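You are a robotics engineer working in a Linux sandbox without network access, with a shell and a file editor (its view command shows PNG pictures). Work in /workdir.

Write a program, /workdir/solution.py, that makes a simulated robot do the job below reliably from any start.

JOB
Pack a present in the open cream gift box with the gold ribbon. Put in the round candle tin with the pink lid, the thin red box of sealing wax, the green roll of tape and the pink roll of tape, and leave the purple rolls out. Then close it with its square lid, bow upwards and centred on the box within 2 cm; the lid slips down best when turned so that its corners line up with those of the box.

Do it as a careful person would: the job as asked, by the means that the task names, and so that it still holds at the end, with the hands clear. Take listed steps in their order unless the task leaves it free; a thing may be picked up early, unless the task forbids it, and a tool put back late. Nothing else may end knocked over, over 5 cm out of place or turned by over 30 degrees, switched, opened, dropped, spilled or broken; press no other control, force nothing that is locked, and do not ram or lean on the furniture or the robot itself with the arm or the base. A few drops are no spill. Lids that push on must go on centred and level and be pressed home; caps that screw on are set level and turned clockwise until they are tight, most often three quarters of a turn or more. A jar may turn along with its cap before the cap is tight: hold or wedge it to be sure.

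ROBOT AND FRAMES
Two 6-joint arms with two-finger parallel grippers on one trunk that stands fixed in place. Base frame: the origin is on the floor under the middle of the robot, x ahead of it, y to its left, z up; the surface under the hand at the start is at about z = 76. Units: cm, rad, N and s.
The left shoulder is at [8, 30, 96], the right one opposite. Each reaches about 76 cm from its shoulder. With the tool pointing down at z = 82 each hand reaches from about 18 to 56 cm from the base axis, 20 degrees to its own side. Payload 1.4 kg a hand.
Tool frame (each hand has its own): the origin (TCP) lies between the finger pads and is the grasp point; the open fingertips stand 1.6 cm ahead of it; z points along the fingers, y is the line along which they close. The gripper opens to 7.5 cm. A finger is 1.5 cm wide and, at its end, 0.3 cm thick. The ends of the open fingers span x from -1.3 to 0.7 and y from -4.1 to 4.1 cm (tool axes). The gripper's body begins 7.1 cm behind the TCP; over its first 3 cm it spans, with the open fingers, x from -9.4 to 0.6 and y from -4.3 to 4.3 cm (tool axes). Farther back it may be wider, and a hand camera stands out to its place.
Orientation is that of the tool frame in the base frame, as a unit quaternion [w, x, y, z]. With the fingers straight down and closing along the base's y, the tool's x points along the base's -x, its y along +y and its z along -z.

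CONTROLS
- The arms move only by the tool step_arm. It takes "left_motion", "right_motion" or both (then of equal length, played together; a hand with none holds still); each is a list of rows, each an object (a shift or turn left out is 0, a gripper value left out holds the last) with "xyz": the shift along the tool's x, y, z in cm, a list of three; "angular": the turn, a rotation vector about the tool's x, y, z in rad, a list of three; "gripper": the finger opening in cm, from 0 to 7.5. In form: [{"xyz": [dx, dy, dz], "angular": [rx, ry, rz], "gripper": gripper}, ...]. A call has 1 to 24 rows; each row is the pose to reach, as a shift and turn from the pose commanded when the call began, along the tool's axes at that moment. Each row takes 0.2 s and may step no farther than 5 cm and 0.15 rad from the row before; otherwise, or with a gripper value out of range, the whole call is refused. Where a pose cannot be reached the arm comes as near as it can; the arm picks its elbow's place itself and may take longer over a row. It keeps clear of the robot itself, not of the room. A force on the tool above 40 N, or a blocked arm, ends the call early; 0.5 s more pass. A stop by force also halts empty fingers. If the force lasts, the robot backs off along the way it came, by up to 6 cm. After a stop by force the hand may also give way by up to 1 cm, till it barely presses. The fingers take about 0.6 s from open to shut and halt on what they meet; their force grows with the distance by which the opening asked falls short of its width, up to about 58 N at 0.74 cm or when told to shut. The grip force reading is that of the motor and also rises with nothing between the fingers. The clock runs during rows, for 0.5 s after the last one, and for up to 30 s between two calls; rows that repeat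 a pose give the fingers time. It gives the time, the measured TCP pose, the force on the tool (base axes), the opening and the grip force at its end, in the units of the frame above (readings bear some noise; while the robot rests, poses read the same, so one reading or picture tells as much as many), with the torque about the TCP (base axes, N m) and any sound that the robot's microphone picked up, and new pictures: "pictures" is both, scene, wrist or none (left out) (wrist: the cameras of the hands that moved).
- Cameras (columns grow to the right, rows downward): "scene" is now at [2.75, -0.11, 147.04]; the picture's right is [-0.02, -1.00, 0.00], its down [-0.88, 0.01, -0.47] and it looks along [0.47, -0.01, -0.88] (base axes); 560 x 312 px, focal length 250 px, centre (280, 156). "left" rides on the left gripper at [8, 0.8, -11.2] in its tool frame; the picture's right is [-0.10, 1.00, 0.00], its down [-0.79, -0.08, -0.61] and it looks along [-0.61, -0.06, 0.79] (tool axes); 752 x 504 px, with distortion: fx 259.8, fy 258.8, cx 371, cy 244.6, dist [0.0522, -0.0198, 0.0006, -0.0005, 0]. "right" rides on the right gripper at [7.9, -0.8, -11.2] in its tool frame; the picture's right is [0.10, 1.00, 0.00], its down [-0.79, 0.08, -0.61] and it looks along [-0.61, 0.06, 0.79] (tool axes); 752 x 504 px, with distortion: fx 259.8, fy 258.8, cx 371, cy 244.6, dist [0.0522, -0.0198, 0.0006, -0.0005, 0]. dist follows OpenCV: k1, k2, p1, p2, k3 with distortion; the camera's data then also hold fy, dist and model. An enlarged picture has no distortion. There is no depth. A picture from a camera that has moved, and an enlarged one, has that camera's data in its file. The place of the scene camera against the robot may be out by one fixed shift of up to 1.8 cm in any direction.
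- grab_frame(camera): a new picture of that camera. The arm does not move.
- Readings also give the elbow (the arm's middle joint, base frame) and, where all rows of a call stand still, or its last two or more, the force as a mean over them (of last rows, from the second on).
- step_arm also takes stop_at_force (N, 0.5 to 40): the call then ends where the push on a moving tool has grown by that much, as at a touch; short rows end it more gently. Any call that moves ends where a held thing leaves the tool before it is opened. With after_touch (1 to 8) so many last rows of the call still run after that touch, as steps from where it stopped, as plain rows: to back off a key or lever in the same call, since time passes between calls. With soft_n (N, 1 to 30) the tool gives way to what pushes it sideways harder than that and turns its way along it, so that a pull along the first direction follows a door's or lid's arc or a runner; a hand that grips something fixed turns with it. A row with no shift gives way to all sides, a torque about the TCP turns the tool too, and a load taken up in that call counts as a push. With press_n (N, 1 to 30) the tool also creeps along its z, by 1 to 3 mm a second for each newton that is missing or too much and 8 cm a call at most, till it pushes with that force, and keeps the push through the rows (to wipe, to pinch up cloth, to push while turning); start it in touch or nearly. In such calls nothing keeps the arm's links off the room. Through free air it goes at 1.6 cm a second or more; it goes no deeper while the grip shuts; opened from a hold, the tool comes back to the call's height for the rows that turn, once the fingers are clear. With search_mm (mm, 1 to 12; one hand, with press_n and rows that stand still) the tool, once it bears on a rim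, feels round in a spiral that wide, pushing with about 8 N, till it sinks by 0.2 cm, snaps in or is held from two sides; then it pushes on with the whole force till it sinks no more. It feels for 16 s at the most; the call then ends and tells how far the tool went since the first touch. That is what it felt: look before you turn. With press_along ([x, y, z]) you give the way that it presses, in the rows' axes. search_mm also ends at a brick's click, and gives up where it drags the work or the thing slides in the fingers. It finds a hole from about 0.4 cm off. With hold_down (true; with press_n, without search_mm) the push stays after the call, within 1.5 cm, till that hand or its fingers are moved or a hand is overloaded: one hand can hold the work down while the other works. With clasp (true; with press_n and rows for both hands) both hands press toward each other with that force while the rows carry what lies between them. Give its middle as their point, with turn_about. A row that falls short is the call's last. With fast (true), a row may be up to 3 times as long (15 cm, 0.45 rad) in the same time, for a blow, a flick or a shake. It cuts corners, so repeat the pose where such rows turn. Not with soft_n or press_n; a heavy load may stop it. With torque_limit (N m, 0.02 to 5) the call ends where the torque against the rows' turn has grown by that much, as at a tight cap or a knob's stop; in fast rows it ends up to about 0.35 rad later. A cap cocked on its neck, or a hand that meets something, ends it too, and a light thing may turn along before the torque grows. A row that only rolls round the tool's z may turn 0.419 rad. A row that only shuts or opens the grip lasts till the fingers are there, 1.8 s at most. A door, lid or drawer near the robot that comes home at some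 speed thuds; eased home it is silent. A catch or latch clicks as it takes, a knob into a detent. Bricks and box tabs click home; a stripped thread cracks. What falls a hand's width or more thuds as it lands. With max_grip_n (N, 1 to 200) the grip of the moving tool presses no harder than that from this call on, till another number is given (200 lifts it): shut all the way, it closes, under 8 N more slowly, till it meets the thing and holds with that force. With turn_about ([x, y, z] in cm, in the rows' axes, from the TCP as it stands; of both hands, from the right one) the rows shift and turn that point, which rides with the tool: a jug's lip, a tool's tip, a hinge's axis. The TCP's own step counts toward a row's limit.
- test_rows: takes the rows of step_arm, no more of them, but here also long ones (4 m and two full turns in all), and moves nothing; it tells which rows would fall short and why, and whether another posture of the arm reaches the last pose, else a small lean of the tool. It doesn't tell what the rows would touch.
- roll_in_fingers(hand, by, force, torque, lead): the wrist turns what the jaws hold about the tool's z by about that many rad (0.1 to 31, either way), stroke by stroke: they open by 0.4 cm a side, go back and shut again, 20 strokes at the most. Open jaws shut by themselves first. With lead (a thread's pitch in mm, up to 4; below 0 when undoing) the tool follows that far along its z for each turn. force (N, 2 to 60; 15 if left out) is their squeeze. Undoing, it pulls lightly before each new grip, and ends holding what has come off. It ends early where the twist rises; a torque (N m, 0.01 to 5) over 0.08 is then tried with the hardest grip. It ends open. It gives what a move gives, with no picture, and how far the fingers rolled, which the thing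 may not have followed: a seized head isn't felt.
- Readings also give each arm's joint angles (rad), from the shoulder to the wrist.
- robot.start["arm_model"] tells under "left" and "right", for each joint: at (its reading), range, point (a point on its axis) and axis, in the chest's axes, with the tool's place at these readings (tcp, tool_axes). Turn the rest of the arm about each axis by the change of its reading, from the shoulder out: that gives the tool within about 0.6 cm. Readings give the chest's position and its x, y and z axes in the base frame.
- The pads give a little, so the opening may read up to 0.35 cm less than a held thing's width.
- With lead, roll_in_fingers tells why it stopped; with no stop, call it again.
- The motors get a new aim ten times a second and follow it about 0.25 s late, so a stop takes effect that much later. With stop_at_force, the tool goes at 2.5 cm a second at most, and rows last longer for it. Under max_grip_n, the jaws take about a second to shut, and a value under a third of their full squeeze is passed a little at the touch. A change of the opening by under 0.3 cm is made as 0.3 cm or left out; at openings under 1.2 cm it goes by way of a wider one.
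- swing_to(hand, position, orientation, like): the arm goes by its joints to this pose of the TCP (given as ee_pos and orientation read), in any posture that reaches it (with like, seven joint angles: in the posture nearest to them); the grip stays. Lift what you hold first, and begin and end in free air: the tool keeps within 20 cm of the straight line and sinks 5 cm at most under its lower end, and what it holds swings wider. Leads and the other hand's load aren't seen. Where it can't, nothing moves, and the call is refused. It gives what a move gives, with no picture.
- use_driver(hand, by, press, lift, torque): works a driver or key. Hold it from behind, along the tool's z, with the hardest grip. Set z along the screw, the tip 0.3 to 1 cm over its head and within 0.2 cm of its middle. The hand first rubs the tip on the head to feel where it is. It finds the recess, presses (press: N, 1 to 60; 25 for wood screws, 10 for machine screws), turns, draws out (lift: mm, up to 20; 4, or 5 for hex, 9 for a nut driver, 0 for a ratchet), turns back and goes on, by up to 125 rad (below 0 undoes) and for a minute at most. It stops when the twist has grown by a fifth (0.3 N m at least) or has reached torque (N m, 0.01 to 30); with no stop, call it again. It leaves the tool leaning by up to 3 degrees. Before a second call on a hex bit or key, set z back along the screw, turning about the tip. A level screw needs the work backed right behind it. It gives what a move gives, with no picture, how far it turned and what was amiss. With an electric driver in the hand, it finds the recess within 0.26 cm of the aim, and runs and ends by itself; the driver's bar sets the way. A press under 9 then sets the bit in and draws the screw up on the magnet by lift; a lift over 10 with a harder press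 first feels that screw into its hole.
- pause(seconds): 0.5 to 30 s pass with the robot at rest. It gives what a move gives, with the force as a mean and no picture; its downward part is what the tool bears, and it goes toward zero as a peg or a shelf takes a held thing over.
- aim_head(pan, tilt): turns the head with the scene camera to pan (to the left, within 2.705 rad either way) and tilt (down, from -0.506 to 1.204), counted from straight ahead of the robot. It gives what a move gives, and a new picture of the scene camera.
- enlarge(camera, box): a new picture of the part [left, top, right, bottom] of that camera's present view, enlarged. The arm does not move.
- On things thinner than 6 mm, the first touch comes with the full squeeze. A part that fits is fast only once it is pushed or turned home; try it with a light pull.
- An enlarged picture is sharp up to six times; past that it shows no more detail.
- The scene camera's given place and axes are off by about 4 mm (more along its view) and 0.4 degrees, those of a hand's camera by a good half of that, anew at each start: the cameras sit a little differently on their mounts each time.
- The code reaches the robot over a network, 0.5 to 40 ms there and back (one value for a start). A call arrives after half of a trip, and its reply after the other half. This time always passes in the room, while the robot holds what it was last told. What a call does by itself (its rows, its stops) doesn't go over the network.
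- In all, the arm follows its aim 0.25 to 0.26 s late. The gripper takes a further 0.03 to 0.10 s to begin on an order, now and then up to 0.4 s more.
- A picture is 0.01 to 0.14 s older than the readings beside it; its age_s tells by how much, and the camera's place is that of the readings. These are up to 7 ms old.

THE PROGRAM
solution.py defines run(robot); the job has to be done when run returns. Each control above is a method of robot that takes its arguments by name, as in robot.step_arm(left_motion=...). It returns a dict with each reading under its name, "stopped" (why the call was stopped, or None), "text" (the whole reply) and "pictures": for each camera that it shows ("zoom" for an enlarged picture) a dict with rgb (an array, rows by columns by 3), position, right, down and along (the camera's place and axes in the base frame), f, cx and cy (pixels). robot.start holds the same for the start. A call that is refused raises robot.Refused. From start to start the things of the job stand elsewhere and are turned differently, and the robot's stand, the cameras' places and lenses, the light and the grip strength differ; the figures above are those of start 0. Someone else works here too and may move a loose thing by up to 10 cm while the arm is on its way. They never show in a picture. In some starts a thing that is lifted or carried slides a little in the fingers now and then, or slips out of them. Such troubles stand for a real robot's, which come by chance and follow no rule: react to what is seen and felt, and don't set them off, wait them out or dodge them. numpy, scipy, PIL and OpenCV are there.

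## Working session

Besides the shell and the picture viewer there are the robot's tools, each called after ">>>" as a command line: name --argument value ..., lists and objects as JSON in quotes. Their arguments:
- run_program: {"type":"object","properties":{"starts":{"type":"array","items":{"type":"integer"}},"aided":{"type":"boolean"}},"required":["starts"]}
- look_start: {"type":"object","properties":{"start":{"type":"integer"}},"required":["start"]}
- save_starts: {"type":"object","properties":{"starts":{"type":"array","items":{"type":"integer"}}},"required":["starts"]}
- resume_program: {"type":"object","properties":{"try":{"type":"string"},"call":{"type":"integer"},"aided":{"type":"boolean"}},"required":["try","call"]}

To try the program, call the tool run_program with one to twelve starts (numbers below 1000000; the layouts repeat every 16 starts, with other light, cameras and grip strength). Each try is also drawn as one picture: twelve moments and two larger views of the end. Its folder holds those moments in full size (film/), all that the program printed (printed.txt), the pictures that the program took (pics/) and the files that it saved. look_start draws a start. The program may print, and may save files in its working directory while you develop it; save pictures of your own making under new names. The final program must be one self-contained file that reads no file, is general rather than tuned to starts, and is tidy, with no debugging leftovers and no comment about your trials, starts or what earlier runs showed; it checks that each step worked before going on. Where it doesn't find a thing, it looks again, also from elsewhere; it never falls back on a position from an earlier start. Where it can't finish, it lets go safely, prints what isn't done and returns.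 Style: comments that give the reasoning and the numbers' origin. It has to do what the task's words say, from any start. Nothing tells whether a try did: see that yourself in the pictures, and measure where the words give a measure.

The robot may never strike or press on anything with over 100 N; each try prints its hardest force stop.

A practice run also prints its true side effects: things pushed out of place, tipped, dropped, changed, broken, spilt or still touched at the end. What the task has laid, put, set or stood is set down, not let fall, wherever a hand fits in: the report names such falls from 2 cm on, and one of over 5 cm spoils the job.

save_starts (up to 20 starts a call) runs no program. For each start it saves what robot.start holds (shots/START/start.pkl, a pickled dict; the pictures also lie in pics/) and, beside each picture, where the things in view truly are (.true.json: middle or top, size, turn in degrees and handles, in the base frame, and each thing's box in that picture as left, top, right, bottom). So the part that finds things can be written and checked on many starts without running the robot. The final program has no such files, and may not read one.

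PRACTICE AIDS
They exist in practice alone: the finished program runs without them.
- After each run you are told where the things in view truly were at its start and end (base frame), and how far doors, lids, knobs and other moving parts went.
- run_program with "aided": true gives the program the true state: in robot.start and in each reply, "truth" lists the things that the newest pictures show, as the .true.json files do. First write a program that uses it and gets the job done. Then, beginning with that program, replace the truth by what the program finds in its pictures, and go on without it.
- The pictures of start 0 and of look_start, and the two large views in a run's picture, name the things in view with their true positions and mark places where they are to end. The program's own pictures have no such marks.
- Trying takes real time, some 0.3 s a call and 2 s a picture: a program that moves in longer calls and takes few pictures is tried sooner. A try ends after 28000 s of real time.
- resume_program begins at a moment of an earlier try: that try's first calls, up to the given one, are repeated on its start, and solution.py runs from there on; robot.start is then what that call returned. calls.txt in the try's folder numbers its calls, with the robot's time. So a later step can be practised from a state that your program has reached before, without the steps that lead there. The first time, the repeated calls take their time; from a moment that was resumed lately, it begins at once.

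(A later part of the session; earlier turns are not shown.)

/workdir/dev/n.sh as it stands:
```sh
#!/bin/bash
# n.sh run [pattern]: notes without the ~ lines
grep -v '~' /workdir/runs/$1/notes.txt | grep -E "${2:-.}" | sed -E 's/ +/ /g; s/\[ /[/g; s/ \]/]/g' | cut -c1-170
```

>>> run_program --starts '[11,24,13,100,101,102,103,104,105,106,107,108]' --aided true

```text
start 11: the program ran to its end; ended at 252 s after 187 calls; force stops 0; side effects: none; picture: runs/021_start11/film.png
truly, at the start (base frame, cm): rose candle tin middle [60.0, 18.0, 76.8], turned -90.0 degrees; gift box middle [54.1, 3.7, 80.8], turned -97.0 degrees; sealing wax box middle [38.1, 16.1, 78.3], turned -74.0 degrees; washi tape roll middle [48.9, 17.0, 76.7], turned -87.0 degrees; washi tape roll middle [36.9, -4.8, 76.7], turned 82.0 degrees; box lid middle [39.3, -20.5, 78.6], turned 92.0 degrees; rose tin lid middle [60.0, 18.0, 77.4], turned -90.0 degrees; card drawer middle [53.0, 28.3, 65.9], slid to 0.0 (shut 0.0, open 30.0); tape drawer middle [53.0, -26.0, 65.9], slid to 0.0 (shut 0.0, open 30.0); polish tin lid middle [55.0, 49.5, 78.3], turned -90.0 degrees; eraser middle [63.5, 32.5, 76.6], turned -20.0 degrees; beeswax polish tin middle [55.0, 49.5, 77.3], turned -90.0 degrees; sticker pack middle [64.6, -20.5, 81.7], turned -90.0 degrees; sticker pack middle [67.4, -20.0, 81.9], turned -90.0 degrees; kraft card middle [65.0, -42.0, 76.0], turned -93.0 degrees; sticker pack middle [68.8, -19.5, 82.1], turned -90.0 degrees
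truly, at the end (base frame, cm): gift box middle [54.5, 3.2, 80.8], turned -98.0 degrees; box lid middle [54.4, 3.3, 85.7], turned 172.0 degrees; polishing block middle [55.0, 40.0, 78.6], turned -90.0 degrees; polish tin lid middle [55.0, 49.5, 78.3], turned -90.0 degrees; beeswax polish tin middle [55.0, 49.5, 77.3], turned -90.0 degrees; duster middle [58.5, 62.5, 80.6], turned 0.0 degrees; eraser middle [63.5, 32.5, 76.6], turned -20.0 degrees; kraft card middle [65.0, -42.0, 76.0], turned -93.0 degrees; wooden rubber stamp middle [64.0, -55.0, 79.9], turned -90.0 degrees; tester pad middle [68.8, 42.0, 76.3], turned -86.0 degrees; card drawer middle [53.0, 28.3, 65.9], slid to 0.0 (shut 0.0, open 30.0); sticker pack middle [64.6, -20.5, 81.7], turned -90.0 degrees; tape drawer middle [53.0, -26.0, 65.9], slid to 0.0 (shut 0.0, open 30.0); sticker pack middle [67.4, -20.0, 81.9], turned -90.0 degrees; sticker pack middle [68.8, -19.5, 82.1], turned -90.0 degrees; sticker pack middle [70.2, -18.7, 81.7], turned -90.0 degrees
truly, parts that move: card drawer slides from 0 (shut) to 300 (open) mm: 0 at the start, 0 to 0 on the way, 0 at the end; tape drawer slides from 0 (shut) to 300 (open) mm: 0 at the start, 0 to 0 on the way, 0 at the end; bow notebook cover turns from 0 (shut) to 180 (open) degrees: -0 at the start, -0 to -0 on the way, -0 at the end
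Done: the four presents are in the box and its lid is on.

start 24: the program ran to its end; ended at 293 s after 210 calls; force stops 0; side effects: none; picture: runs/021_start24/film.png
truly, at the start (base frame, cm): rose candle tin middle [50.0, 13.0, 76.8], turned -90.0 degrees; gift box middle [39.0, -10.4, 80.8], turned 53.0 degrees; sealing wax box middle [42.1, 16.5, 78.3], turned -171.0 degrees; washi tape roll middle [24.6, 13.2, 76.7], turned 91.0 degrees; washi tape roll middle [25.8, -12.7, 76.7], turned -68.0 degrees; box lid middle [34.0, -33.2, 78.6], turned -24.0 degrees; polishing block middle [45.0, 35.0, 78.6], turned -90.0 degrees; sticker pack middle [54.6, -25.5, 81.7], turned -90.0 degrees; eraser middle [53.5, 27.5, 76.6], turned -20.0 degrees; polish tin lid middle [45.0, 44.5, 78.3], turned -90.0 degrees; beeswax polish tin middle [45.0, 44.5, 77.3], turned -90.0 degrees; sticker pack middle [57.4, -25.0, 81.9], turned -90.0 degrees; sticker pack middle [58.8, -24.5, 82.1], turned -90.0 degrees; rose tin lid middle [50.0, 13.0, 77.4], turned -90.0 degrees; sticker pack middle [60.2, -23.7, 81.7], turned -90.0 degrees; tape drawer middle [43.0, -31.0, 65.9], slid to 0.0 (shut 0.0, open 30.0)
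truly, at the end (base frame, cm): rose candle tin middle [40.3, -12.6, 77.2], turned -39.0 degrees; gift box middle [39.7, -10.3, 80.8], turned 53.0 degrees; sealing wax box middle [41.4, -8.0, 78.7], turned -114.0 degrees; washi tape roll middle [38.7, -12.1, 80.5], turned -78.0 degrees; box lid middle [39.6, -10.3, 85.7], turned 53.0 degrees; polish tin lid middle [45.0, 44.5, 78.3], turned -90.0 degrees; beeswax polish tin middle [45.0, 44.5, 77.3], turned -90.0 degrees; polishing block middle [45.0, 35.0, 78.6], turned -90.0 degrees; duster middle [48.5, 57.5, 80.6], turned 0.0 degrees; sticker pack middle [54.6, -25.5, 81.7], turned -90.0 degrees; kraft card middle [55.0, -47.0, 76.0], turned -93.0 degrees; sticker pack middle [57.4, -25.0, 81.9], turned -90.0 degrees; tester pad middle [58.8, 37.0, 76.3], turned -86.0 degrees; eraser middle [53.5, 27.5, 76.6], turned -20.0 degrees; sticker pack middle [58.8, -24.5, 82.1], turned -90.0 degrees; wooden rubber stamp middle [54.0, -60.0, 79.9], turned -90.0 degrees
truly, parts that move: tape drawer slides from 0 (shut) to 300 (open) mm: 0 at the start, 0 to 0 on the way, 0 at the end; card drawer slides from 0 (shut) to 300 (open) mm: 0 at the start, 0 to 0 on the way, 0 at the end; bow notebook cover turns from 0 (shut) to 180 (open) degrees: -0 at the start, -0 to -0 on the way, -0 at the end
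Looking again: the lid has been moved
Done: the four presents are in the box and its lid is on.

start 13: the program ran to its end; ended at 285 s after 197 calls; force stops 0; side effects: none; picture: runs/021_start13/film.png
truly, at the start (base frame, cm): rose candle tin middle [50.0, 13.0, 76.8], turned -90.0 degrees; gift box middle [49.4, -1.6, 80.8], turned 62.0 degrees; sealing wax box middle [41.0, 21.6, 78.3], turned -80.0 degrees; washi tape roll middle [34.9, -2.1, 76.7], turned 44.0 degrees; washi tape roll middle [25.9, -16.7, 76.7], turned 159.0 degrees; box lid middle [36.4, -40.0, 78.6], turned -43.0 degrees; polishing block middle [45.0, 35.0, 78.6], turned -90.0 degrees; sticker pack middle [54.6, -25.5, 81.7], turned -90.0 degrees; polish tin lid middle [45.0, 44.5, 78.3], turned -90.0 degrees; eraser middle [53.5, 27.5, 76.6], turned -20.0 degrees; sticker pack middle [57.4, -25.0, 81.9], turned -90.0 degrees; beeswax polish tin middle [45.0, 44.5, 77.3], turned -90.0 degrees; sticker pack middle [58.8, -24.5, 82.1], turned -90.0 degrees; sticker pack middle [60.2, -23.7, 81.7], turned -90.0 degrees; rose tin lid middle [50.0, 13.0, 77.4], turned -90.0 degrees; tape drawer middle [43.0, -31.0, 65.9], slid to 0.0 (shut 0.0, open 30.0)
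truly, at the end (base frame, cm): gift box middle [49.8, -1.4, 80.8], turned 63.0 degrees; sealing wax box middle [50.4, 0.8, 78.7], turned -100.0 degrees; washi tape roll middle [51.0, -4.2, 79.0], turned -40.0 degrees; washi tape roll middle [50.5, -4.0, 80.5], turned 145.0 degrees; box lid middle [49.8, -1.4, 85.7], turned 63.0 degrees; polish tin lid middle [45.0, 44.5, 78.3], turned -90.0 degrees; polishing block middle [45.0, 35.0, 78.6], turned -90.0 degrees; beeswax polish tin middle [45.0, 44.5, 77.3], turned -90.0 degrees; duster middle [48.5, 57.5, 80.6], turned 0.0 degrees; kraft card middle [55.0, -47.0, 76.0], turned -93.0 degrees; sticker pack middle [54.6, -25.5, 81.7], turned -90.0 degrees; eraser middle [53.5, 27.5, 76.6], turned -20.0 degrees; wooden rubber stamp middle [54.0, -60.0, 79.9], turned -90.0 degrees; tester pad middle [58.8, 37.0, 76.3], turned -86.0 degrees; sticker pack middle [57.4, -25.0, 81.9], turned -90.0 degrees; sticker pack middle [58.8, -24.5, 82.1], turned -90.0 degrees
truly, parts that move: tape drawer slides from 0 (shut) to 300 (open) mm: 0 at the start, 0 to 0 on the way, 0 at the end; card drawer slides from 0 (shut) to 300 (open) mm: 0 at the start, 0 to 0 on the way, 0 at the end
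Done: the four presents are in the box and its lid is on.

start 100: the program ran to its end; ended at 276 s after 192 calls; force stops 0; side effects: none; picture: runs/021_start100/film.png
truly, at the start (base frame, cm): rose candle tin middle [55.0, 13.0, 76.8], turned -90.0 degrees; gift box middle [48.9, 1.1, 80.8], turned 97.0 degrees; sealing wax box middle [29.8, 19.1, 78.3], turned -17.0 degrees; washi tape roll middle [34.8, -4.8, 76.7], turned -89.0 degrees; washi tape roll middle [43.7, -12.2, 76.7], turned -11.0 degrees; box lid middle [42.5, -38.1, 78.6], turned 96.0 degrees; polishing block middle [50.0, 35.0, 78.6], turned -90.0 degrees; polish tin lid middle [50.0, 44.5, 78.3], turned -90.0 degrees; beeswax polish tin middle [50.0, 44.5, 77.3], turned -90.0 degrees; sticker pack middle [59.6, -25.5, 81.7], turned -90.0 degrees; eraser middle [58.5, 27.5, 76.6], turned -20.0 degrees; sticker pack middle [62.4, -25.0, 81.9], turned -90.0 degrees; tape drawer middle [48.0, -31.0, 65.9], slid to 0.0 (shut 0.0, open 30.0); card drawer middle [48.0, 23.3, 65.9], slid to 0.0 (shut 0.0, open 30.0); sticker pack middle [63.8, -24.5, 82.1], turned -90.0 degrees; rose tin lid middle [55.0, 13.0, 77.4], turned -90.0 degrees
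truly, at the end (base frame, cm): gift box middle [49.1, 1.7, 80.8], turned 96.0 degrees; sealing wax box middle [48.6, 3.7, 78.7], turned -60.0 degrees; washi tape roll middle [50.8, -1.2, 79.0], turned -139.0 degrees; washi tape roll middle [51.1, -1.2, 80.5], turned -83.0 degrees; box lid middle [49.1, 1.6, 85.7], turned -174.0 degrees; polish tin lid middle [50.0, 44.5, 78.3], turned -90.0 degrees; polishing block middle [50.0, 35.0, 78.6], turned -90.0 degrees; beeswax polish tin middle [50.0, 44.5, 77.3], turned -90.0 degrees; duster middle [53.5, 57.5, 80.6], turned 0.0 degrees; kraft card middle [60.0, -47.0, 76.0], turned -93.0 degrees; sticker pack middle [59.6, -25.5, 81.7], turned -90.0 degrees; eraser middle [58.5, 27.5, 76.6], turned -20.0 degrees; wooden rubber stamp middle [59.0, -60.0, 79.9], turned -90.0 degrees; tester pad middle [63.8, 37.0, 76.3], turned -86.0 degrees; sticker pack middle [62.4, -25.0, 81.9], turned -90.0 degrees; tape drawer middle [48.0, -31.0, 65.9], slid to 0.0 (shut 0.0, open 30.0)
truly, parts that move: tape drawer slides from 0 (shut) to 300 (open) mm: 0 at the start, 0 to 0 on the way, 0 at the end; card drawer slides from 0 (shut) to 300 (open) mm: 0 at the start, 0 to 0 on the way, 0 at the end; bow notebook cover turns from 0 (shut) to 180 (open) degrees: -0 at the start, -0 to -0 on the way, -0 at the end
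Done: the four presents are in the box and its lid is on.

start 101: the program ran to its end; ended at 257 s after 196 calls; force stops 0; side effects: none; picture: runs/021_start101/film.png
truly, at the start (base frame, cm): rose candle tin middle [60.0, 18.0, 76.8], turned -90.0 degrees; gift box middle [55.3, -7.7, 80.8], turned -92.0 degrees; sealing wax box middle [49.5, 20.1, 78.3], turned 140.0 degrees; washi tape roll middle [44.3, 4.4, 76.7], turned -21.0 degrees; washi tape roll middle [37.1, 5.0, 76.7], turned 161.0 degrees; box lid middle [40.4, -30.9, 78.6], turned -124.0 degrees; rose tin lid middle [60.0, 18.0, 77.4], turned -90.0 degrees; card drawer middle [53.0, 28.3, 65.9], slid to 0.0 (shut 0.0, open 30.0); tape drawer middle [53.0, -26.0, 65.9], slid to 0.0 (shut 0.0, open 30.0); eraser middle [63.5, 32.5, 76.6], turned -20.0 degrees; polish tin lid middle [55.0, 49.5, 78.3], turned -90.0 degrees; beeswax polish tin middle [55.0, 49.5, 77.3], turned -90.0 degrees; sticker pack middle [64.6, -20.5, 81.7], turned -90.0 degrees; sticker pack middle [67.4, -20.0, 81.9], turned -90.0 degrees; kraft card middle [65.0, -42.0, 76.0], turned -93.0 degrees; sticker pack middle [68.8, -19.5, 82.1], turned -90.0 degrees
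truly, at the end (base frame, cm): rose candle tin middle [58.4, -9.8, 77.2], turned -48.0 degrees; gift box middle [55.5, -7.3, 80.8], turned -91.0 degrees; box lid middle [55.5, -7.3, 85.7], turned 178.0 degrees; polishing block middle [55.0, 40.0, 78.6], turned -90.0 degrees; polish tin lid middle [55.0, 49.5, 78.3], turned -90.0 degrees; beeswax polish tin middle [55.0, 49.5, 77.3], turned -90.0 degrees; duster middle [58.5, 62.5, 80.6], turned 0.0 degrees; eraser middle [63.5, 32.5, 76.6], turned -20.0 degrees; wooden rubber stamp middle [64.0, -55.0, 79.9], turned -90.0 degrees; kraft card middle [65.0, -42.0, 76.0], turned -93.0 degrees; card drawer middle [53.0, 28.3, 65.9], slid to 0.0 (shut 0.0, open 30.0); tester pad middle [68.8, 42.0, 76.3], turned -86.0 degrees; tape drawer middle [53.0, -26.0, 65.9], slid to 0.0 (shut 0.0, open 30.0); sticker pack middle [64.6, -20.5, 81.7], turned -90.0 degrees; sticker pack middle [67.4, -20.0, 81.9], turned -90.0 degrees; sticker pack middle [68.8, -19.5, 82.1], turned -90.0 degrees
truly, parts that move: card drawer slides from 0 (shut) to 300 (open) mm: 0 at the start, 0 to 0 on the way, 0 at the end; tape drawer slides from 0 (shut) to 300 (open) mm: 0 at the start, 0 to 0 on the way, 0 at the end; bow notebook cover turns from 0 (shut) to 180 (open) degrees: -0 at the start, -0 to -0 on the way, -0 at the end
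Done: the four presents are in the box and its lid is on.

start 102: the program ran to its end; ended at 245 s after 327 calls; force stops 0; side effects: gift box tipped; gift box was pushed out of place; rose tin/cap is still touched; gift box is still touched; picture: runs/021_start102/film.png
truly, at the start (base frame, cm): rose candle tin middle [60.0, 18.0, 76.8], turned -90.0 degrees; gift box middle [59.9, 0.0, 80.8], turned 138.0 degrees; sealing wax box middle [46.3, 27.6, 78.3], turned -101.0 degrees; washi tape roll middle [37.2, 12.9, 76.7], turned -71.0 degrees; washi tape roll middle [39.3, -2.1, 76.7], turned -13.0 degrees; box lid middle [46.9, -21.5, 78.6], turned -74.0 degrees; rose tin lid middle [60.0, 18.0, 77.4], turned -90.0 degrees; card drawer middle [53.0, 28.3, 65.9], slid to 0.0 (shut 0.0, open 30.0); polish tin lid middle [55.0, 49.5, 78.3], turned -90.0 degrees; tape drawer middle [53.0, -26.0, 65.9], slid to 0.0 (shut 0.0, open 30.0); eraser middle [63.5, 32.5, 76.6], turned -20.0 degrees; beeswax polish tin middle [55.0, 49.5, 77.3], turned -90.0 degrees; sticker pack middle [64.6, -20.5, 81.7], turned -90.0 degrees; sticker pack middle [67.4, -20.0, 81.9], turned -90.0 degrees; kraft card middle [65.0, -42.0, 76.0], turned -93.0 degrees; sticker pack middle [68.8, -19.5, 82.1], turned -90.0 degrees
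truly, at the end (base frame, cm): rose candle tin middle [39.4, 43.0, 94.9], turned -88.0 degrees; gift box middle [39.5, 42.1, 99.8], turned -172.0 degrees; sealing wax box middle [46.3, 27.6, 78.3], turned -101.0 degrees; washi tape roll middle [37.2, 12.9, 76.7], turned -71.0 degrees; washi tape roll middle [39.3, -2.1, 76.7], turned -13.0 degrees; box lid middle [46.9, -21.5, 78.6], turned -74.0 degrees; rose tin lid middle [39.8, 43.2, 95.4], turned -88.0 degrees; polishing block middle [55.0, 40.0, 78.6], turned -90.0 degrees; polish tin lid middle [55.0, 49.5, 78.3], turned -90.0 degrees; beeswax polish tin middle [55.0, 49.5, 77.3], turned -90.0 degrees; duster middle [58.5, 62.5, 80.6], turned 0.0 degrees; kraft card middle [65.0, -42.0, 76.0], turned -93.0 degrees; wooden rubber stamp middle [64.0, -55.0, 79.9], turned -90.0 degrees; eraser middle [63.5, 32.5, 76.6], turned -20.0 degrees; tester pad middle [68.8, 42.0, 76.3], turned -86.0 degrees; sticker pack middle [64.6, -20.5, 81.7], turned -90.0 degrees
truly, parts that move: card drawer slides from 0 (shut) to 300 (open) mm: 0 at the start, 0 to 0 on the way, 0 at the end; tape drawer slides from 0 (shut) to 300 (open) mm: 0 at the start, 0 to 0 on the way, 0 at the end; bow notebook cover turns from 0 (shut) to 180 (open) degrees: -0 at the start, -0 to -0 on the way, -0 at the end
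Looking again: the right hand's camera didn't find the box where it was
Looking again: the gift box isn't where it was
Looking again: the gift box isn't to be seen
Looking again: the gift box isn't to be seen
Looking again: the gift box isn't to be seen
Looking again: the gift box isn't to be seen
Looking again: the gift box isn't to be seen
Looking again: the gift box isn't to be seen
Looking again: the gift box isn't to be seen
Looking again: the gift box isn't to be seen
Looking again: the gift box isn't to be seen
Looking again: the gift box isn't to be seen
Looking again: the gift box isn't to be seen
Looking again: the gift box isn't to be seen
Not done: the sealing wax isn't in the box; the green tape isn't in the box; the pink tape isn't in the box; the box isn't closed

start 103: the program ran to its end; ended at 283 s after 183 calls; force stops 0; side effects: none; picture: runs/021_start103/film.png
truly, at the start (base frame, cm): rose candle tin middle [50.0, 13.0, 76.8], turned -90.0 degrees; gift box middle [42.5, -10.0, 80.8], turned -29.0 degrees; sealing wax box middle [29.0, 8.9, 78.3], turned -34.0 degrees; washi tape roll middle [38.2, 7.0, 76.7], turned -78.0 degrees; washi tape roll middle [27.1, -14.2, 76.7], turned -3.0 degrees; box lid middle [35.8, -30.4, 78.6], turned 90.0 degrees; polishing block middle [45.0, 35.0, 78.6], turned -90.0 degrees; sticker pack middle [54.6, -25.5, 81.7], turned -90.0 degrees; eraser middle [53.5, 27.5, 76.6], turned -20.0 degrees; polish tin lid middle [45.0, 44.5, 78.3], turned -90.0 degrees; beeswax polish tin middle [45.0, 44.5, 77.3], turned -90.0 degrees; sticker pack middle [57.4, -25.0, 81.9], turned -90.0 degrees; sticker pack middle [58.8, -24.5, 82.1], turned -90.0 degrees; sticker pack middle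 [60.2, -23.7, 81.7], turned -90.0 degrees; rose tin lid middle [50.0, 13.0, 77.4], turned -90.0 degrees; tape drawer middle [43.0, -31.0, 65.9], slid to 0.0 (shut 0.0, open 30.0)
truly, at the end (base frame, cm): rose candle tin middle [44.5, -12.5, 77.2], turned -172.0 degrees; gift box middle [43.7, -9.5, 80.8], turned -30.0 degrees; sealing wax box middle [45.4, -7.3, 78.7], turned 65.0 degrees; washi tape roll middle [43.3, -11.9, 79.0], turned -81.0 degrees; washi tape roll middle [43.1, -12.1, 80.5], turned -12.0 degrees; box lid middle [43.7, -9.6, 85.7], turned 60.0 degrees; polish tin lid middle [45.0, 44.5, 78.3], turned -90.0 degrees; beeswax polish tin middle [45.0, 44.5, 77.3], turned -90.0 degrees; polishing block middle [45.0, 35.0, 78.6], turned -90.0 degrees; duster middle [48.5, 57.5, 80.6], turned 0.0 degrees; kraft card middle [55.0, -47.0, 76.0], turned -93.0 degrees; sticker pack middle [54.6, -25.5, 81.7], turned -90.0 degrees; sticker pack middle [57.4, -25.0, 81.9], turned -90.0 degrees; eraser middle [53.5, 27.5, 76.6], turned -20.0 degrees; tester pad middle [58.8, 37.0, 76.3], turned -86.0 degrees; wooden rubber stamp middle [54.0, -60.0, 79.9], turned -90.0 degrees
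truly, parts that move: tape drawer slides from 0 (shut) to 300 (open) mm: 0 at the start, 0 to 0 on the way, 0 at the end; card drawer slides from 0 (shut) to 300 (open) mm: 0 at the start, 0 to 0 on the way, 0 at the end; bow notebook cover turns from 0 (shut) to 180 (open) degrees: -0 at the start, -0 to -0 on the way, -0 at the end
Done: the four presents are in the box and its lid is on.

start 104: the program ran to its end; ended at 264 s after 179 calls; force stops 0; side effects: none; picture: runs/021_start104/film.png
truly, at the start (base frame, cm): rose candle tin middle [50.0, 13.0, 76.8], turned -90.0 degrees; gift box middle [39.0, -10.4, 80.8], turned 53.0 degrees; sealing wax box middle [42.1, 16.5, 78.3], turned -171.0 degrees; washi tape roll middle [24.6, 13.2, 76.7], turned 91.0 degrees; washi tape roll middle [25.8, -12.7, 76.7], turned -68.0 degrees; box lid middle [34.0, -33.2, 78.6], turned -24.0 degrees; polishing block middle [45.0, 35.0, 78.6], turned -90.0 degrees; sticker pack middle [54.6, -25.5, 81.7], turned -90.0 degrees; eraser middle [53.5, 27.5, 76.6], turned -20.0 degrees; polish tin lid middle [45.0, 44.5, 78.3], turned -90.0 degrees; beeswax polish tin middle [45.0, 44.5, 77.3], turned -90.0 degrees; sticker pack middle [57.4, -25.0, 81.9], turned -90.0 degrees; sticker pack middle [58.8, -24.5, 82.1], turned -90.0 degrees; rose tin lid middle [50.0, 13.0, 77.4], turned -90.0 degrees; sticker pack middle [60.2, -23.7, 81.7], turned -90.0 degrees; tape drawer middle [43.0, -31.0, 65.9], slid to 0.0 (shut 0.0, open 30.0)
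truly, at the end (base frame, cm): rose candle tin middle [39.5, -13.0, 77.2], turned 175.0 degrees; gift box middle [39.1, -10.2, 80.8], turned 54.0 degrees; sealing wax box middle [40.7, -7.9, 78.7], turned -114.0 degrees; washi tape roll middle [38.6, -12.6, 80.5], turned 166.0 degrees; box lid middle [39.1, -10.2, 85.7], turned 54.0 degrees; polish tin lid middle [45.0, 44.5, 78.3], turned -90.0 degrees; beeswax polish tin middle [45.0, 44.5, 77.3], turned -90.0 degrees; polishing block middle [45.0, 35.0, 78.6], turned -90.0 degrees; duster middle [48.5, 57.5, 80.6], turned 0.0 degrees; kraft card middle [55.0, -47.0, 76.0], turned -93.0 degrees; sticker pack middle [54.6, -25.5, 81.7], turned -90.0 degrees; eraser middle [53.5, 27.5, 76.6], turned -20.0 degrees; tester pad middle [58.8, 37.0, 76.3], turned -86.0 degrees; sticker pack middle [57.4, -25.0, 81.9], turned -90.0 degrees; wooden rubber stamp middle [54.0, -60.0, 79.9], turned -90.0 degrees; sticker pack middle [58.8, -24.5, 82.1], turned -90.0 degrees
truly, parts that move: tape drawer slides from 0 (shut) to 300 (open) mm: 0 at the start, 0 to 0 on the way, 0 at the end; card drawer slides from 0 (shut) to 300 (open) mm: 0 at the start, 0 to 0 on the way, 0 at the end; bow notebook cover turns from 0 (shut) to 180 (open) degrees: -0 at the start, -0 to -0 on the way, -0 at the end
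Done: the four presents are in the box and its lid is on.

start 105: the program ran to its end; ended at 278 s after 202 calls; force stops 0; side effects: none; picture: runs/021_start105/film.png
truly, at the start (base frame, cm): rose candle tin middle [60.0, 18.0, 76.8], turned -90.0 degrees; gift box middle [57.9, 2.3, 80.8], turned -99.0 degrees; sealing wax box middle [46.9, 23.7, 78.3], turned -85.0 degrees; washi tape roll middle [38.5, 4.9, 76.7], turned -109.0 degrees; washi tape roll middle [38.8, -7.6, 76.7], turned -34.0 degrees; box lid middle [46.1, -33.6, 78.6], turned -166.0 degrees; polishing block middle [55.0, 40.0, 78.6], turned -90.0 degrees; rose tin lid middle [60.0, 18.0, 77.4], turned -90.0 degrees; card drawer middle [53.0, 28.3, 65.9], slid to 0.0 (shut 0.0, open 30.0); tape drawer middle [53.0, -26.0, 65.9], slid to 0.0 (shut 0.0, open 30.0); polish tin lid middle [55.0, 49.5, 78.3], turned -90.0 degrees; eraser middle [63.5, 32.5, 76.6], turned -20.0 degrees; beeswax polish tin middle [55.0, 49.5, 77.3], turned -90.0 degrees; sticker pack middle [64.6, -20.5, 81.7], turned -90.0 degrees; sticker pack middle [67.4, -20.0, 81.9], turned -90.0 degrees; kraft card middle [65.0, -42.0, 76.0], turned -93.0 degrees
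truly, at the end (base frame, cm): gift box middle [51.5, 5.7, 80.8], turned -97.0 degrees; sealing wax box middle [51.7, 8.0, 78.7], turned -77.0 degrees; washi tape roll middle [51.8, 2.7, 79.0], turned 177.0 degrees; washi tape roll middle [51.6, 3.0, 80.5], turned -70.0 degrees; box lid middle [51.5, 5.6, 85.7], turned 173.0 degrees; polishing block middle [55.0, 40.0, 78.6], turned -90.0 degrees; polish tin lid middle [55.0, 49.5, 78.3], turned -90.0 degrees; beeswax polish tin middle [55.0, 49.5, 77.3], turned -90.0 degrees; duster middle [58.5, 62.5, 80.6], turned 0.0 degrees; eraser middle [63.5, 32.5, 76.6], turned -20.0 degrees; wooden rubber stamp middle [64.0, -55.0, 79.9], turned -90.0 degrees; kraft card middle [65.0, -42.0, 76.0], turned -93.0 degrees; card drawer middle [53.0, 28.3, 65.9], slid to 0.0 (shut 0.0, open 30.0); tester pad middle [68.8, 42.0, 76.3], turned -86.0 degrees; tape drawer middle [53.0, -26.0, 65.9], slid to 0.0 (shut 0.0, open 30.0); sticker pack middle [64.6, -20.5, 81.7], turned -90.0 degrees
truly, parts that move: card drawer slides from 0 (shut) to 300 (open) mm: 0 at the start, 0 to 0 on the way, 0 at the end; tape drawer slides from 0 (shut) to 300 (open) mm: 0 at the start, 0 to 0 on the way, 0 at the end; bow notebook cover turns from 0 (shut) to 180 (open) degrees: -0 at the start, -0 to -0 on the way, -0 at the end
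Looking again: the left hand's camera didn't find the box where it was
Done: the four presents are in the box and its lid is on.

start 106: the program ran to its end; ended at 267 s after 181 calls; force stops 0; side effects: none; picture: runs/021_start106/film.png
truly, at the start (base frame, cm): gift box middle [52.8, -6.9, 80.8], turned 96.0 degrees; sealing wax box middle [47.8, 10.7, 78.3], turned 128.0 degrees; washi tape roll middle [35.5, 4.3, 76.7], turned 120.0 degrees; washi tape roll middle [40.4, -9.5, 76.7], turned -115.0 degrees; box lid middle [40.5, -28.9, 78.6], turned 54.0 degrees; polishing block middle [55.0, 35.0, 78.6], turned -90.0 degrees; polish tin lid middle [55.0, 44.5, 78.3], turned -90.0 degrees; beeswax polish tin middle [55.0, 44.5, 77.3], turned -90.0 degrees; sticker pack middle [64.6, -25.5, 81.7], turned -90.0 degrees; tape drawer middle [53.0, -31.0, 65.9], slid to 0.0 (shut 0.0, open 30.0); eraser middle [63.5, 27.5, 76.6], turned -20.0 degrees; card drawer middle [53.0, 23.3, 65.9], slid to 0.0 (shut 0.0, open 30.0); rose tin lid middle [60.0, 13.0, 77.4], turned -90.0 degrees; sticker pack middle [67.4, -25.0, 81.9], turned -90.0 degrees; sticker pack middle [68.8, -24.5, 82.1], turned -90.0 degrees; sticker pack middle [70.2, -23.7, 81.7], turned -90.0 degrees
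truly, at the end (base frame, cm): gift box middle [53.0, -6.5, 80.8], turned 97.0 degrees; sealing wax box middle [52.4, -4.4, 78.7], turned 126.0 degrees; washi tape roll middle [55.0, -8.8, 79.0], turned 101.0 degrees; washi tape roll middle [55.1, -8.8, 80.5], turned -167.0 degrees; box lid middle [52.9, -6.5, 85.7], turned 7.0 degrees; polish tin lid middle [55.0, 44.5, 78.3], turned -90.0 degrees; polishing block middle [55.0, 35.0, 78.6], turned -90.0 degrees; beeswax polish tin middle [55.0, 44.5, 77.3], turned -90.0 degrees; duster middle [58.5, 57.5, 80.6], turned 0.0 degrees; kraft card middle [65.0, -47.0, 76.0], turned -93.0 degrees; eraser middle [63.5, 27.5, 76.6], turned -20.0 degrees; sticker pack middle [64.6, -25.5, 81.7], turned -90.0 degrees; tape drawer middle [53.0, -31.0, 65.9], slid to 0.0 (shut 0.0, open 30.0); wooden rubber stamp middle [64.0, -60.0, 79.9], turned -90.0 degrees; tester pad middle [68.8, 37.0, 76.3], turned -86.0 degrees; sticker pack middle [67.4, -25.0, 81.9], turned -90.0 degrees
truly, parts that move: tape drawer slides from 0 (shut) to 300 (open) mm: 0 at the start, 0 to 0 on the way, 0 at the end; card drawer slides from 0 (shut) to 300 (open) mm: 0 at the start, 0 to 0 on the way, 0 at the end; bow notebook cover turns from 0 (shut) to 180 (open) degrees: -0 at the start, -0 to -0 on the way, -0 at the end
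Done: the four presents are in the box and its lid is on.

start 107: the program ran to its end; ended at 248 s after 178 calls; force stops 0; side effects: none; picture: runs/021_start107/film.png
truly, at the start (base frame, cm): rose candle tin middle [60.0, 18.0, 76.8], turned -90.0 degrees; gift box middle [54.1, 3.7, 80.8], turned -97.0 degrees; sealing wax box middle [38.1, 16.1, 78.3], turned -74.0 degrees; washi tape roll middle [48.9, 17.0, 76.7], turned -87.0 degrees; washi tape roll middle [36.9, -4.8, 76.7], turned 82.0 degrees; box lid middle [39.3, -20.5, 78.6], turned 92.0 degrees; rose tin lid middle [60.0, 18.0, 77.4], turned -90.0 degrees; card drawer middle [53.0, 28.3, 65.9], slid to 0.0 (shut 0.0, open 30.0); polish tin lid middle [55.0, 49.5, 78.3], turned -90.0 degrees; tape drawer middle [53.0, -26.0, 65.9], slid to 0.0 (shut 0.0, open 30.0); eraser middle [63.5, 32.5, 76.6], turned -20.0 degrees; beeswax polish tin middle [55.0, 49.5, 77.3], turned -90.0 degrees; sticker pack middle [64.6, -20.5, 81.7], turned -90.0 degrees; sticker pack middle [67.4, -20.0, 81.9], turned -90.0 degrees; kraft card middle [65.0, -42.0, 76.0], turned -93.0 degrees; sticker pack middle [68.8, -19.5, 82.1], turned -90.0 degrees
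truly, at the end (base frame, cm): gift box middle [54.5, 3.3, 80.8], turned -98.0 degrees; box lid middle [54.4, 3.3, 85.7], turned 172.0 degrees; polishing block middle [55.0, 40.0, 78.6], turned -90.0 degrees; polish tin lid middle [55.0, 49.5, 78.3], turned -90.0 degrees; beeswax polish tin middle [55.0, 49.5, 77.3], turned -90.0 degrees; duster middle [58.5, 62.5, 80.6], turned 0.0 degrees; eraser middle [63.5, 32.5, 76.6], turned -20.0 degrees; wooden rubber stamp middle [64.0, -55.0, 79.9], turned -90.0 degrees; kraft card middle [65.0, -42.0, 76.0], turned -93.0 degrees; card drawer middle [53.0, 28.3, 65.9], slid to 0.0 (shut 0.0, open 30.0); tester pad middle [68.8, 42.0, 76.3], turned -86.0 degrees; sticker pack middle [64.6, -20.5, 81.7], turned -90.0 degrees; tape drawer middle [53.0, -26.0, 65.9], slid to 0.0 (shut 0.0, open 30.0); sticker pack middle [67.4, -20.0, 81.9], turned -90.0 degrees; sticker pack middle [68.8, -19.5, 82.1], turned -90.0 degrees; sticker pack middle [70.2, -18.7, 81.7], turned -90.0 degrees
truly, parts that move: card drawer slides from 0 (shut) to 300 (open) mm: 0 at the start, 0 to 0 on the way, 0 at the end; tape drawer slides from 0 (shut) to 300 (open) mm: 0 at the start, 0 to 0 on the way, 0 at the end; bow notebook cover turns from 0 (shut) to 180 (open) degrees: -0 at the start, -0 to -0 on the way, -0 at the end
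Done: the four presents are in the box and its lid is on.

start 108: the program ran to its end; ended at 436 s after 487 calls; force stops 0; side effects: none; picture: runs/021_start108/film.png
truly, at the start (base frame, cm): rose candle tin middle [50.0, 23.0, 76.8], turned -90.0 degrees; gift box middle [43.5, 2.2, 80.8], turned -178.0 degrees; sealing wax box middle [32.8, 28.9, 78.3], turned -132.0 degrees; washi tape roll middle [31.6, 5.6, 76.7], turned -40.0 degrees; washi tape roll middle [32.7, -1.6, 76.7], turned 103.0 degrees; box lid middle [33.6, -28.7, 78.6], turned -110.0 degrees; rose tin lid middle [50.0, 23.0, 77.4], turned -90.0 degrees; polishing block middle [45.0, 45.0, 78.6], turned -90.0 degrees; eraser middle [53.5, 37.5, 76.6], turned -20.0 degrees; kraft card middle [55.0, -37.0, 76.0], turned -93.0 degrees; sticker pack middle [54.6, -15.5, 81.7], turned -90.0 degrees; card drawer middle [43.0, 33.3, 65.9], slid to 0.0 (shut 0.0, open 30.0); sticker pack middle [57.4, -15.0, 81.9], turned -90.0 degrees; tape drawer middle [43.0, -21.0, 65.9], slid to 0.0 (shut 0.0, open 30.0); sticker pack middle [58.8, -14.5, 82.1], turned -90.0 degrees; wooden rubber stamp middle [54.0, -50.0, 79.9], turned -90.0 degrees
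truly, at the end (base frame, cm): gift box middle [43.9, -5.7, 80.8], turned -180.0 degrees; washi tape roll middle [44.9, -8.0, 79.0], turned -65.0 degrees; washi tape roll middle [45.3, -7.7, 80.5], turned 69.0 degrees; box lid middle [43.9, -5.7, 85.7], turned -180.0 degrees; polishing block middle [45.0, 45.0, 78.6], turned -90.0 degrees; polish tin lid middle [45.0, 54.5, 78.3], turned -90.0 degrees; beeswax polish tin middle [45.0, 54.5, 77.3], turned -90.0 degrees; wooden rubber stamp middle [54.0, -50.0, 79.9], turned -90.0 degrees; eraser middle [53.5, 37.5, 76.6], turned -20.0 degrees; kraft card middle [55.0, -37.0, 76.0], turned -93.0 degrees; tester pad middle [58.8, 47.0, 76.3], turned -86.0 degrees; card drawer middle [43.0, 33.3, 65.9], slid to 0.0 (shut 0.0, open 30.0); duster middle [48.5, 67.5, 80.6], turned 0.0 degrees; ink pad middle [59.0, -63.0, 76.8], turned -90.0 degrees; sticker pack middle [54.6, -15.5, 81.7], turned -90.0 degrees; sticker pack middle [57.4, -15.0, 81.9], turned -90.0 degrees
truly, parts that move: card drawer slides from 0 (shut) to 300 (open) mm: 0 at the start, 0 to 0 on the way, 0 at the end; tape drawer slides from 0 (shut) to 300 (open) mm: 0 at the start, 0 to 0 on the way, 0 at the end; bow notebook cover turns from 0 (shut) to 180 (open) degrees: -0 at the start, -0 to -0 on the way, -0 at the end
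Looking again: the right hand's camera didn't find the box where it was
Looking again: the lid has been moved
Looking again: the gift box isn't to be seen
Looking again: the gift box isn't to be seen
Looking again: the gift box isn't to be seen
Looking again: the gift box isn't to be seen
Looking again: the gift box isn't to be seen
Looking again: the gift box isn't to be seen
Looking again: the gift box isn't to be seen
Looking again: the gift box isn't to be seen
Looking again: the gift box isn't to be seen
Looking again: the gift box isn't to be seen
Looking again: the gift box isn't to be seen
Looking again: the lid isn't to be seen
Not done: the box isn't closed
```

```bash
cd /workdir && dev/n.sh 021_start102 | grep -v MISSING | head -75
```

```text
[11] rise [76.56 76.72]
[11] survey gift box [59.04 -0.35] 48.87 [0.98]
[11] survey lid [46.01 -21.88] 106.72 [1.]
[11] survey candle tin [59.05 17.68] 0.01 [1.]
[11] survey sealing wax [45.27 27.23] 169.45 [0.88]
[11] survey green tape [36.2 12.49] -0. [0.77]
[11] survey pink tape [38.36 -2.51] -0. [0.85]
[13] cal [-3.43 -1.25 0.88] [-0.79 3.45 7.32] 12.5 [0.31 0.47 0.14 0.3 0.13 0.06] [0.89 0.12 0.46 1. 1. 0.65]
[13] cal [-4.34 0.14 -0.42] [3.14 6.04 -2.93] 11.02 [0.34 0.06 0.4 0.24 0. 0.] [0.86 0.34 0.42 1. 1. 0.42]
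[15] cal [-3.95 3.58 0.01] [-1.61 2.32 1.03] 11.53 [0.25 0. 0.42 0.06 0.21 0.12] [0.96 0. 1. 0.21 1. 1.]
[15] cal [-4.03 2.98 -1.79] [-3.16 1.31 7.24] 17.24 [0.09 0. 0.27 0.38 0.19 0.29] [0.95 0. 1. 0.47 1. 1.]
[17] cal [-1.01 -1.01 -0.46] [-1.94 2.6 0.06] 1.52 [1. 0.08 0.25 0. 0. 0.87] [0.96 0.94 0.08 0. 0. 1.]
[19] cal [-0.22 0.2 -0.37] [0.2 0.89 -0.05] 4.23 [1. 0.13 1. 0.69 0.85 0.83] [1. 0.75 1. 1. 1. 1.]
[21] cal [-0.46 0.48 -0.21] [-0.1 0.14 0.12] 4.43 [0.14 0.51 0.4 0.44 0. 0.] [0.93 0.26 1. 1. 0. 0.]
[21] cal [0.13 -0.13 0.11] [-0.07 -0.06 0.09] 0.68 [0.09 0.46 0.56 0.6 0. 0.] [0.94 0.28 1. 0.87 0. 0.]
[21] seat [0.19 0.28 -0.05] 2
[21] SETBACK the right hand's camera didn't find the box where it was
[31] survey gift box [64.72 -2.97] 49.01 [0.98]
[31] survey lid [46.01 -21.88] 106.72 [1.]
[31] survey candle tin [59.04 17.68] 0.01 [1.]
[31] survey sealing wax [45.27 27.22] 169.45 [0.88]
[31] survey green tape [36.2 12.49] -0. [0.77]
[31] survey pink tape [38.36 -2.51] -0. [0.85]
[33] cal [-0.36 -0.21 -0.36] [-0.34 0.17 0.02] 5.7 [0.96 0. 0.94 1. 0. 0.] [0.85 0. 1. 0.51 0. 0.]
[35] cal [-0.1 0.37 -0.01] [-0.02 0.19 0.08] 2.35 [0.98 1. 0.45 0.72 0.87 0.94] [0.95 0.05 0.23 0.67 1. 0.62]
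[37] cal [0. 0.02 0.07] [0.05 0.09 -0.02] 0.53 [1. 0.95 1. 0. 0. 0.91] [0.99 0.77 0.38 0. 0. 0.87]
[39] cal [0.05 0.05 -0.09] [0.09 -0.05 -0.02] 0.94 [0.99 0.89 1. 0.67 0.87 0.77] [1. 0.67 1. 1. 1. 1.]
[41] cal [0.05 -0.32 -0.07] [-0.32 0.13 -0.11] 6.59 [0.97 0.88 1. 1. 0. 0.] [0.94 0.17 1. 0.33 0. 0.]
[41] seat [0.19 0.28 -0.05] 5
[44] cal [-0.68 -0.77 0.19] [3.15 -2.22 -2.08] 3.67 [0.96 0.89 0. 0. 0. 0.] [0.96 0.63 0. 0. 0. 0.]
[46] cal [-0.08 0.24 -0.22] [0.26 -0.04 0.13] 1.81 [0.97 0. 0.98 0. 0. 0.] [0.95 0. 1. 0. 0. 0.]
[48] cal [-0.07 0.01 -0.06] [0.06 0.08 -0.09] 0.34 [0.95 0.46 0. 0. 0. 0.] [0.95 1. 0. 0. 0. 0.]
[50] cal [-0.01 0.08 0.01] [0. -0.09 0.06] 0.54 [0.98 0.92 0. 0. 0. 0.] [0.99 0.69 0. 0. 0. 0.]
[52] cal [0. -0.01 0.04] [-0.05 -0.02 -0.02] 0.2 [0.94 0.63 0. 0. 0. 0.] [0.91 0.91 0. 0. 0. 0.]
[52] seat [-0.28 -0.11 0.11] 5
[52] PACK candle tin left 50. 0.78
[54] spot candle tin [58.98 17.84 75.98] [-0.06 0.17 -0.02] 0.18 [0.9] [1.]
[55] settle 0 [-0.15 0.09 -0.] [-0. -0.03 0.19]
[56] spot candle tin [59.01 17.81 75.91] [0.03 -0.03 -0.07] 0.04 [0.9] [1.]
[58] settle 2 [0.13 -0.03 -0.06] [-0.3 -0.15 -0.31]
[60] settle 1 [0.03 0.07 -0.17] [0.05 0.03 -0.01]
[61] shut candle tin 6.59 15.9
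[62] hold [-0.11 -0. -0.08] [0.04 0.63 -0.04] [0.89] [0.73] 6.59
[64] hold [-0.14 0.01 -0.09] [-0.33 -0.09 0.39] [0.88] [0.71] 6.59
[64] plan 0.81 [1.6 -2.91 1.22] [0.31 1.26 9.99]
[66] hold [0.05 0. 0.04] [0.04 4.85 -0.06] [1.] [0.71] 6.59
[66] spot gift box [64.72 -3.19 75.88] [-0. -0.22 -0.12] 0.22 [0.9] [0.73]
[70] settle 3 [0.02 -0.03 -0.22] [0. -0.01 0.05]
[71] hold [0.04 0. 0.03] [0.17 4.77 -0.23] [0.97] [0.71] 6.59
[71] spot gift box [64.72 -3.14 76.08] [0. 0.05 0.2] 0.06 [0.91] [0.57]
[72] settle 1 [0.02 -0.05 -0.22] [0.14 0.16 -0.1]
[73] settle 0 [0.06 0.04 0.22] [-0.04 -0.17 -0.01]
[74] settle 0 [-0.17 -0.03 0.] [0.32 0.41 0.01]
[75] settle 0 [-0.1 -0.04 0.] [0.23 0.16 -0.01]
[76] settle 0 [-0.01 -0.04 0.05] [-0.3 0.05 0.11]
[76] release [1.56 -2.93 1.27] [-0.01 -0.04 0.05] 6.59
[85] SETBACK the gift box isn't where it was
[97] survey lid [46. -21.89] 106.74 [1.]
[97] survey sealing wax [45.27 27.22] 169.45 [0.88]
[97] survey green tape [36.19 12.49] -0. [0.77]
[97] survey pink tape [38.36 -2.51] -0. [0.85]
[107] SETBACK the gift box isn't to be seen
[117] survey lid [46.01 -21.88] 106.72 [1.]
[117] survey sealing wax [45.28 27.22] 169.46 [0.88]
[117] survey green tape [36.2 12.49] -0. [0.77]
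[117] survey pink tape [38.37 -2.51] -0. [0.85]
[127] SETBACK the gift box isn't to be seen
[137] survey lid [46.01 -21.88] 106.71 [1.]
[137] survey sealing wax [45.27 27.22] 169.44 [0.88]
[137] survey green tape [36.2 12.48] -0. [0.75]
[137] survey pink tape [38.36 -2.51] -0. [0.85]
[147] SETBACK the gift box isn't to be seen
[157] survey lid [46.01 -21.89] 106.72 [1.]
[157] survey sealing wax [45.28 27.22] 169.45 [0.88]
[157] survey green tape [36.21 12.48] -0. [0.75]
```

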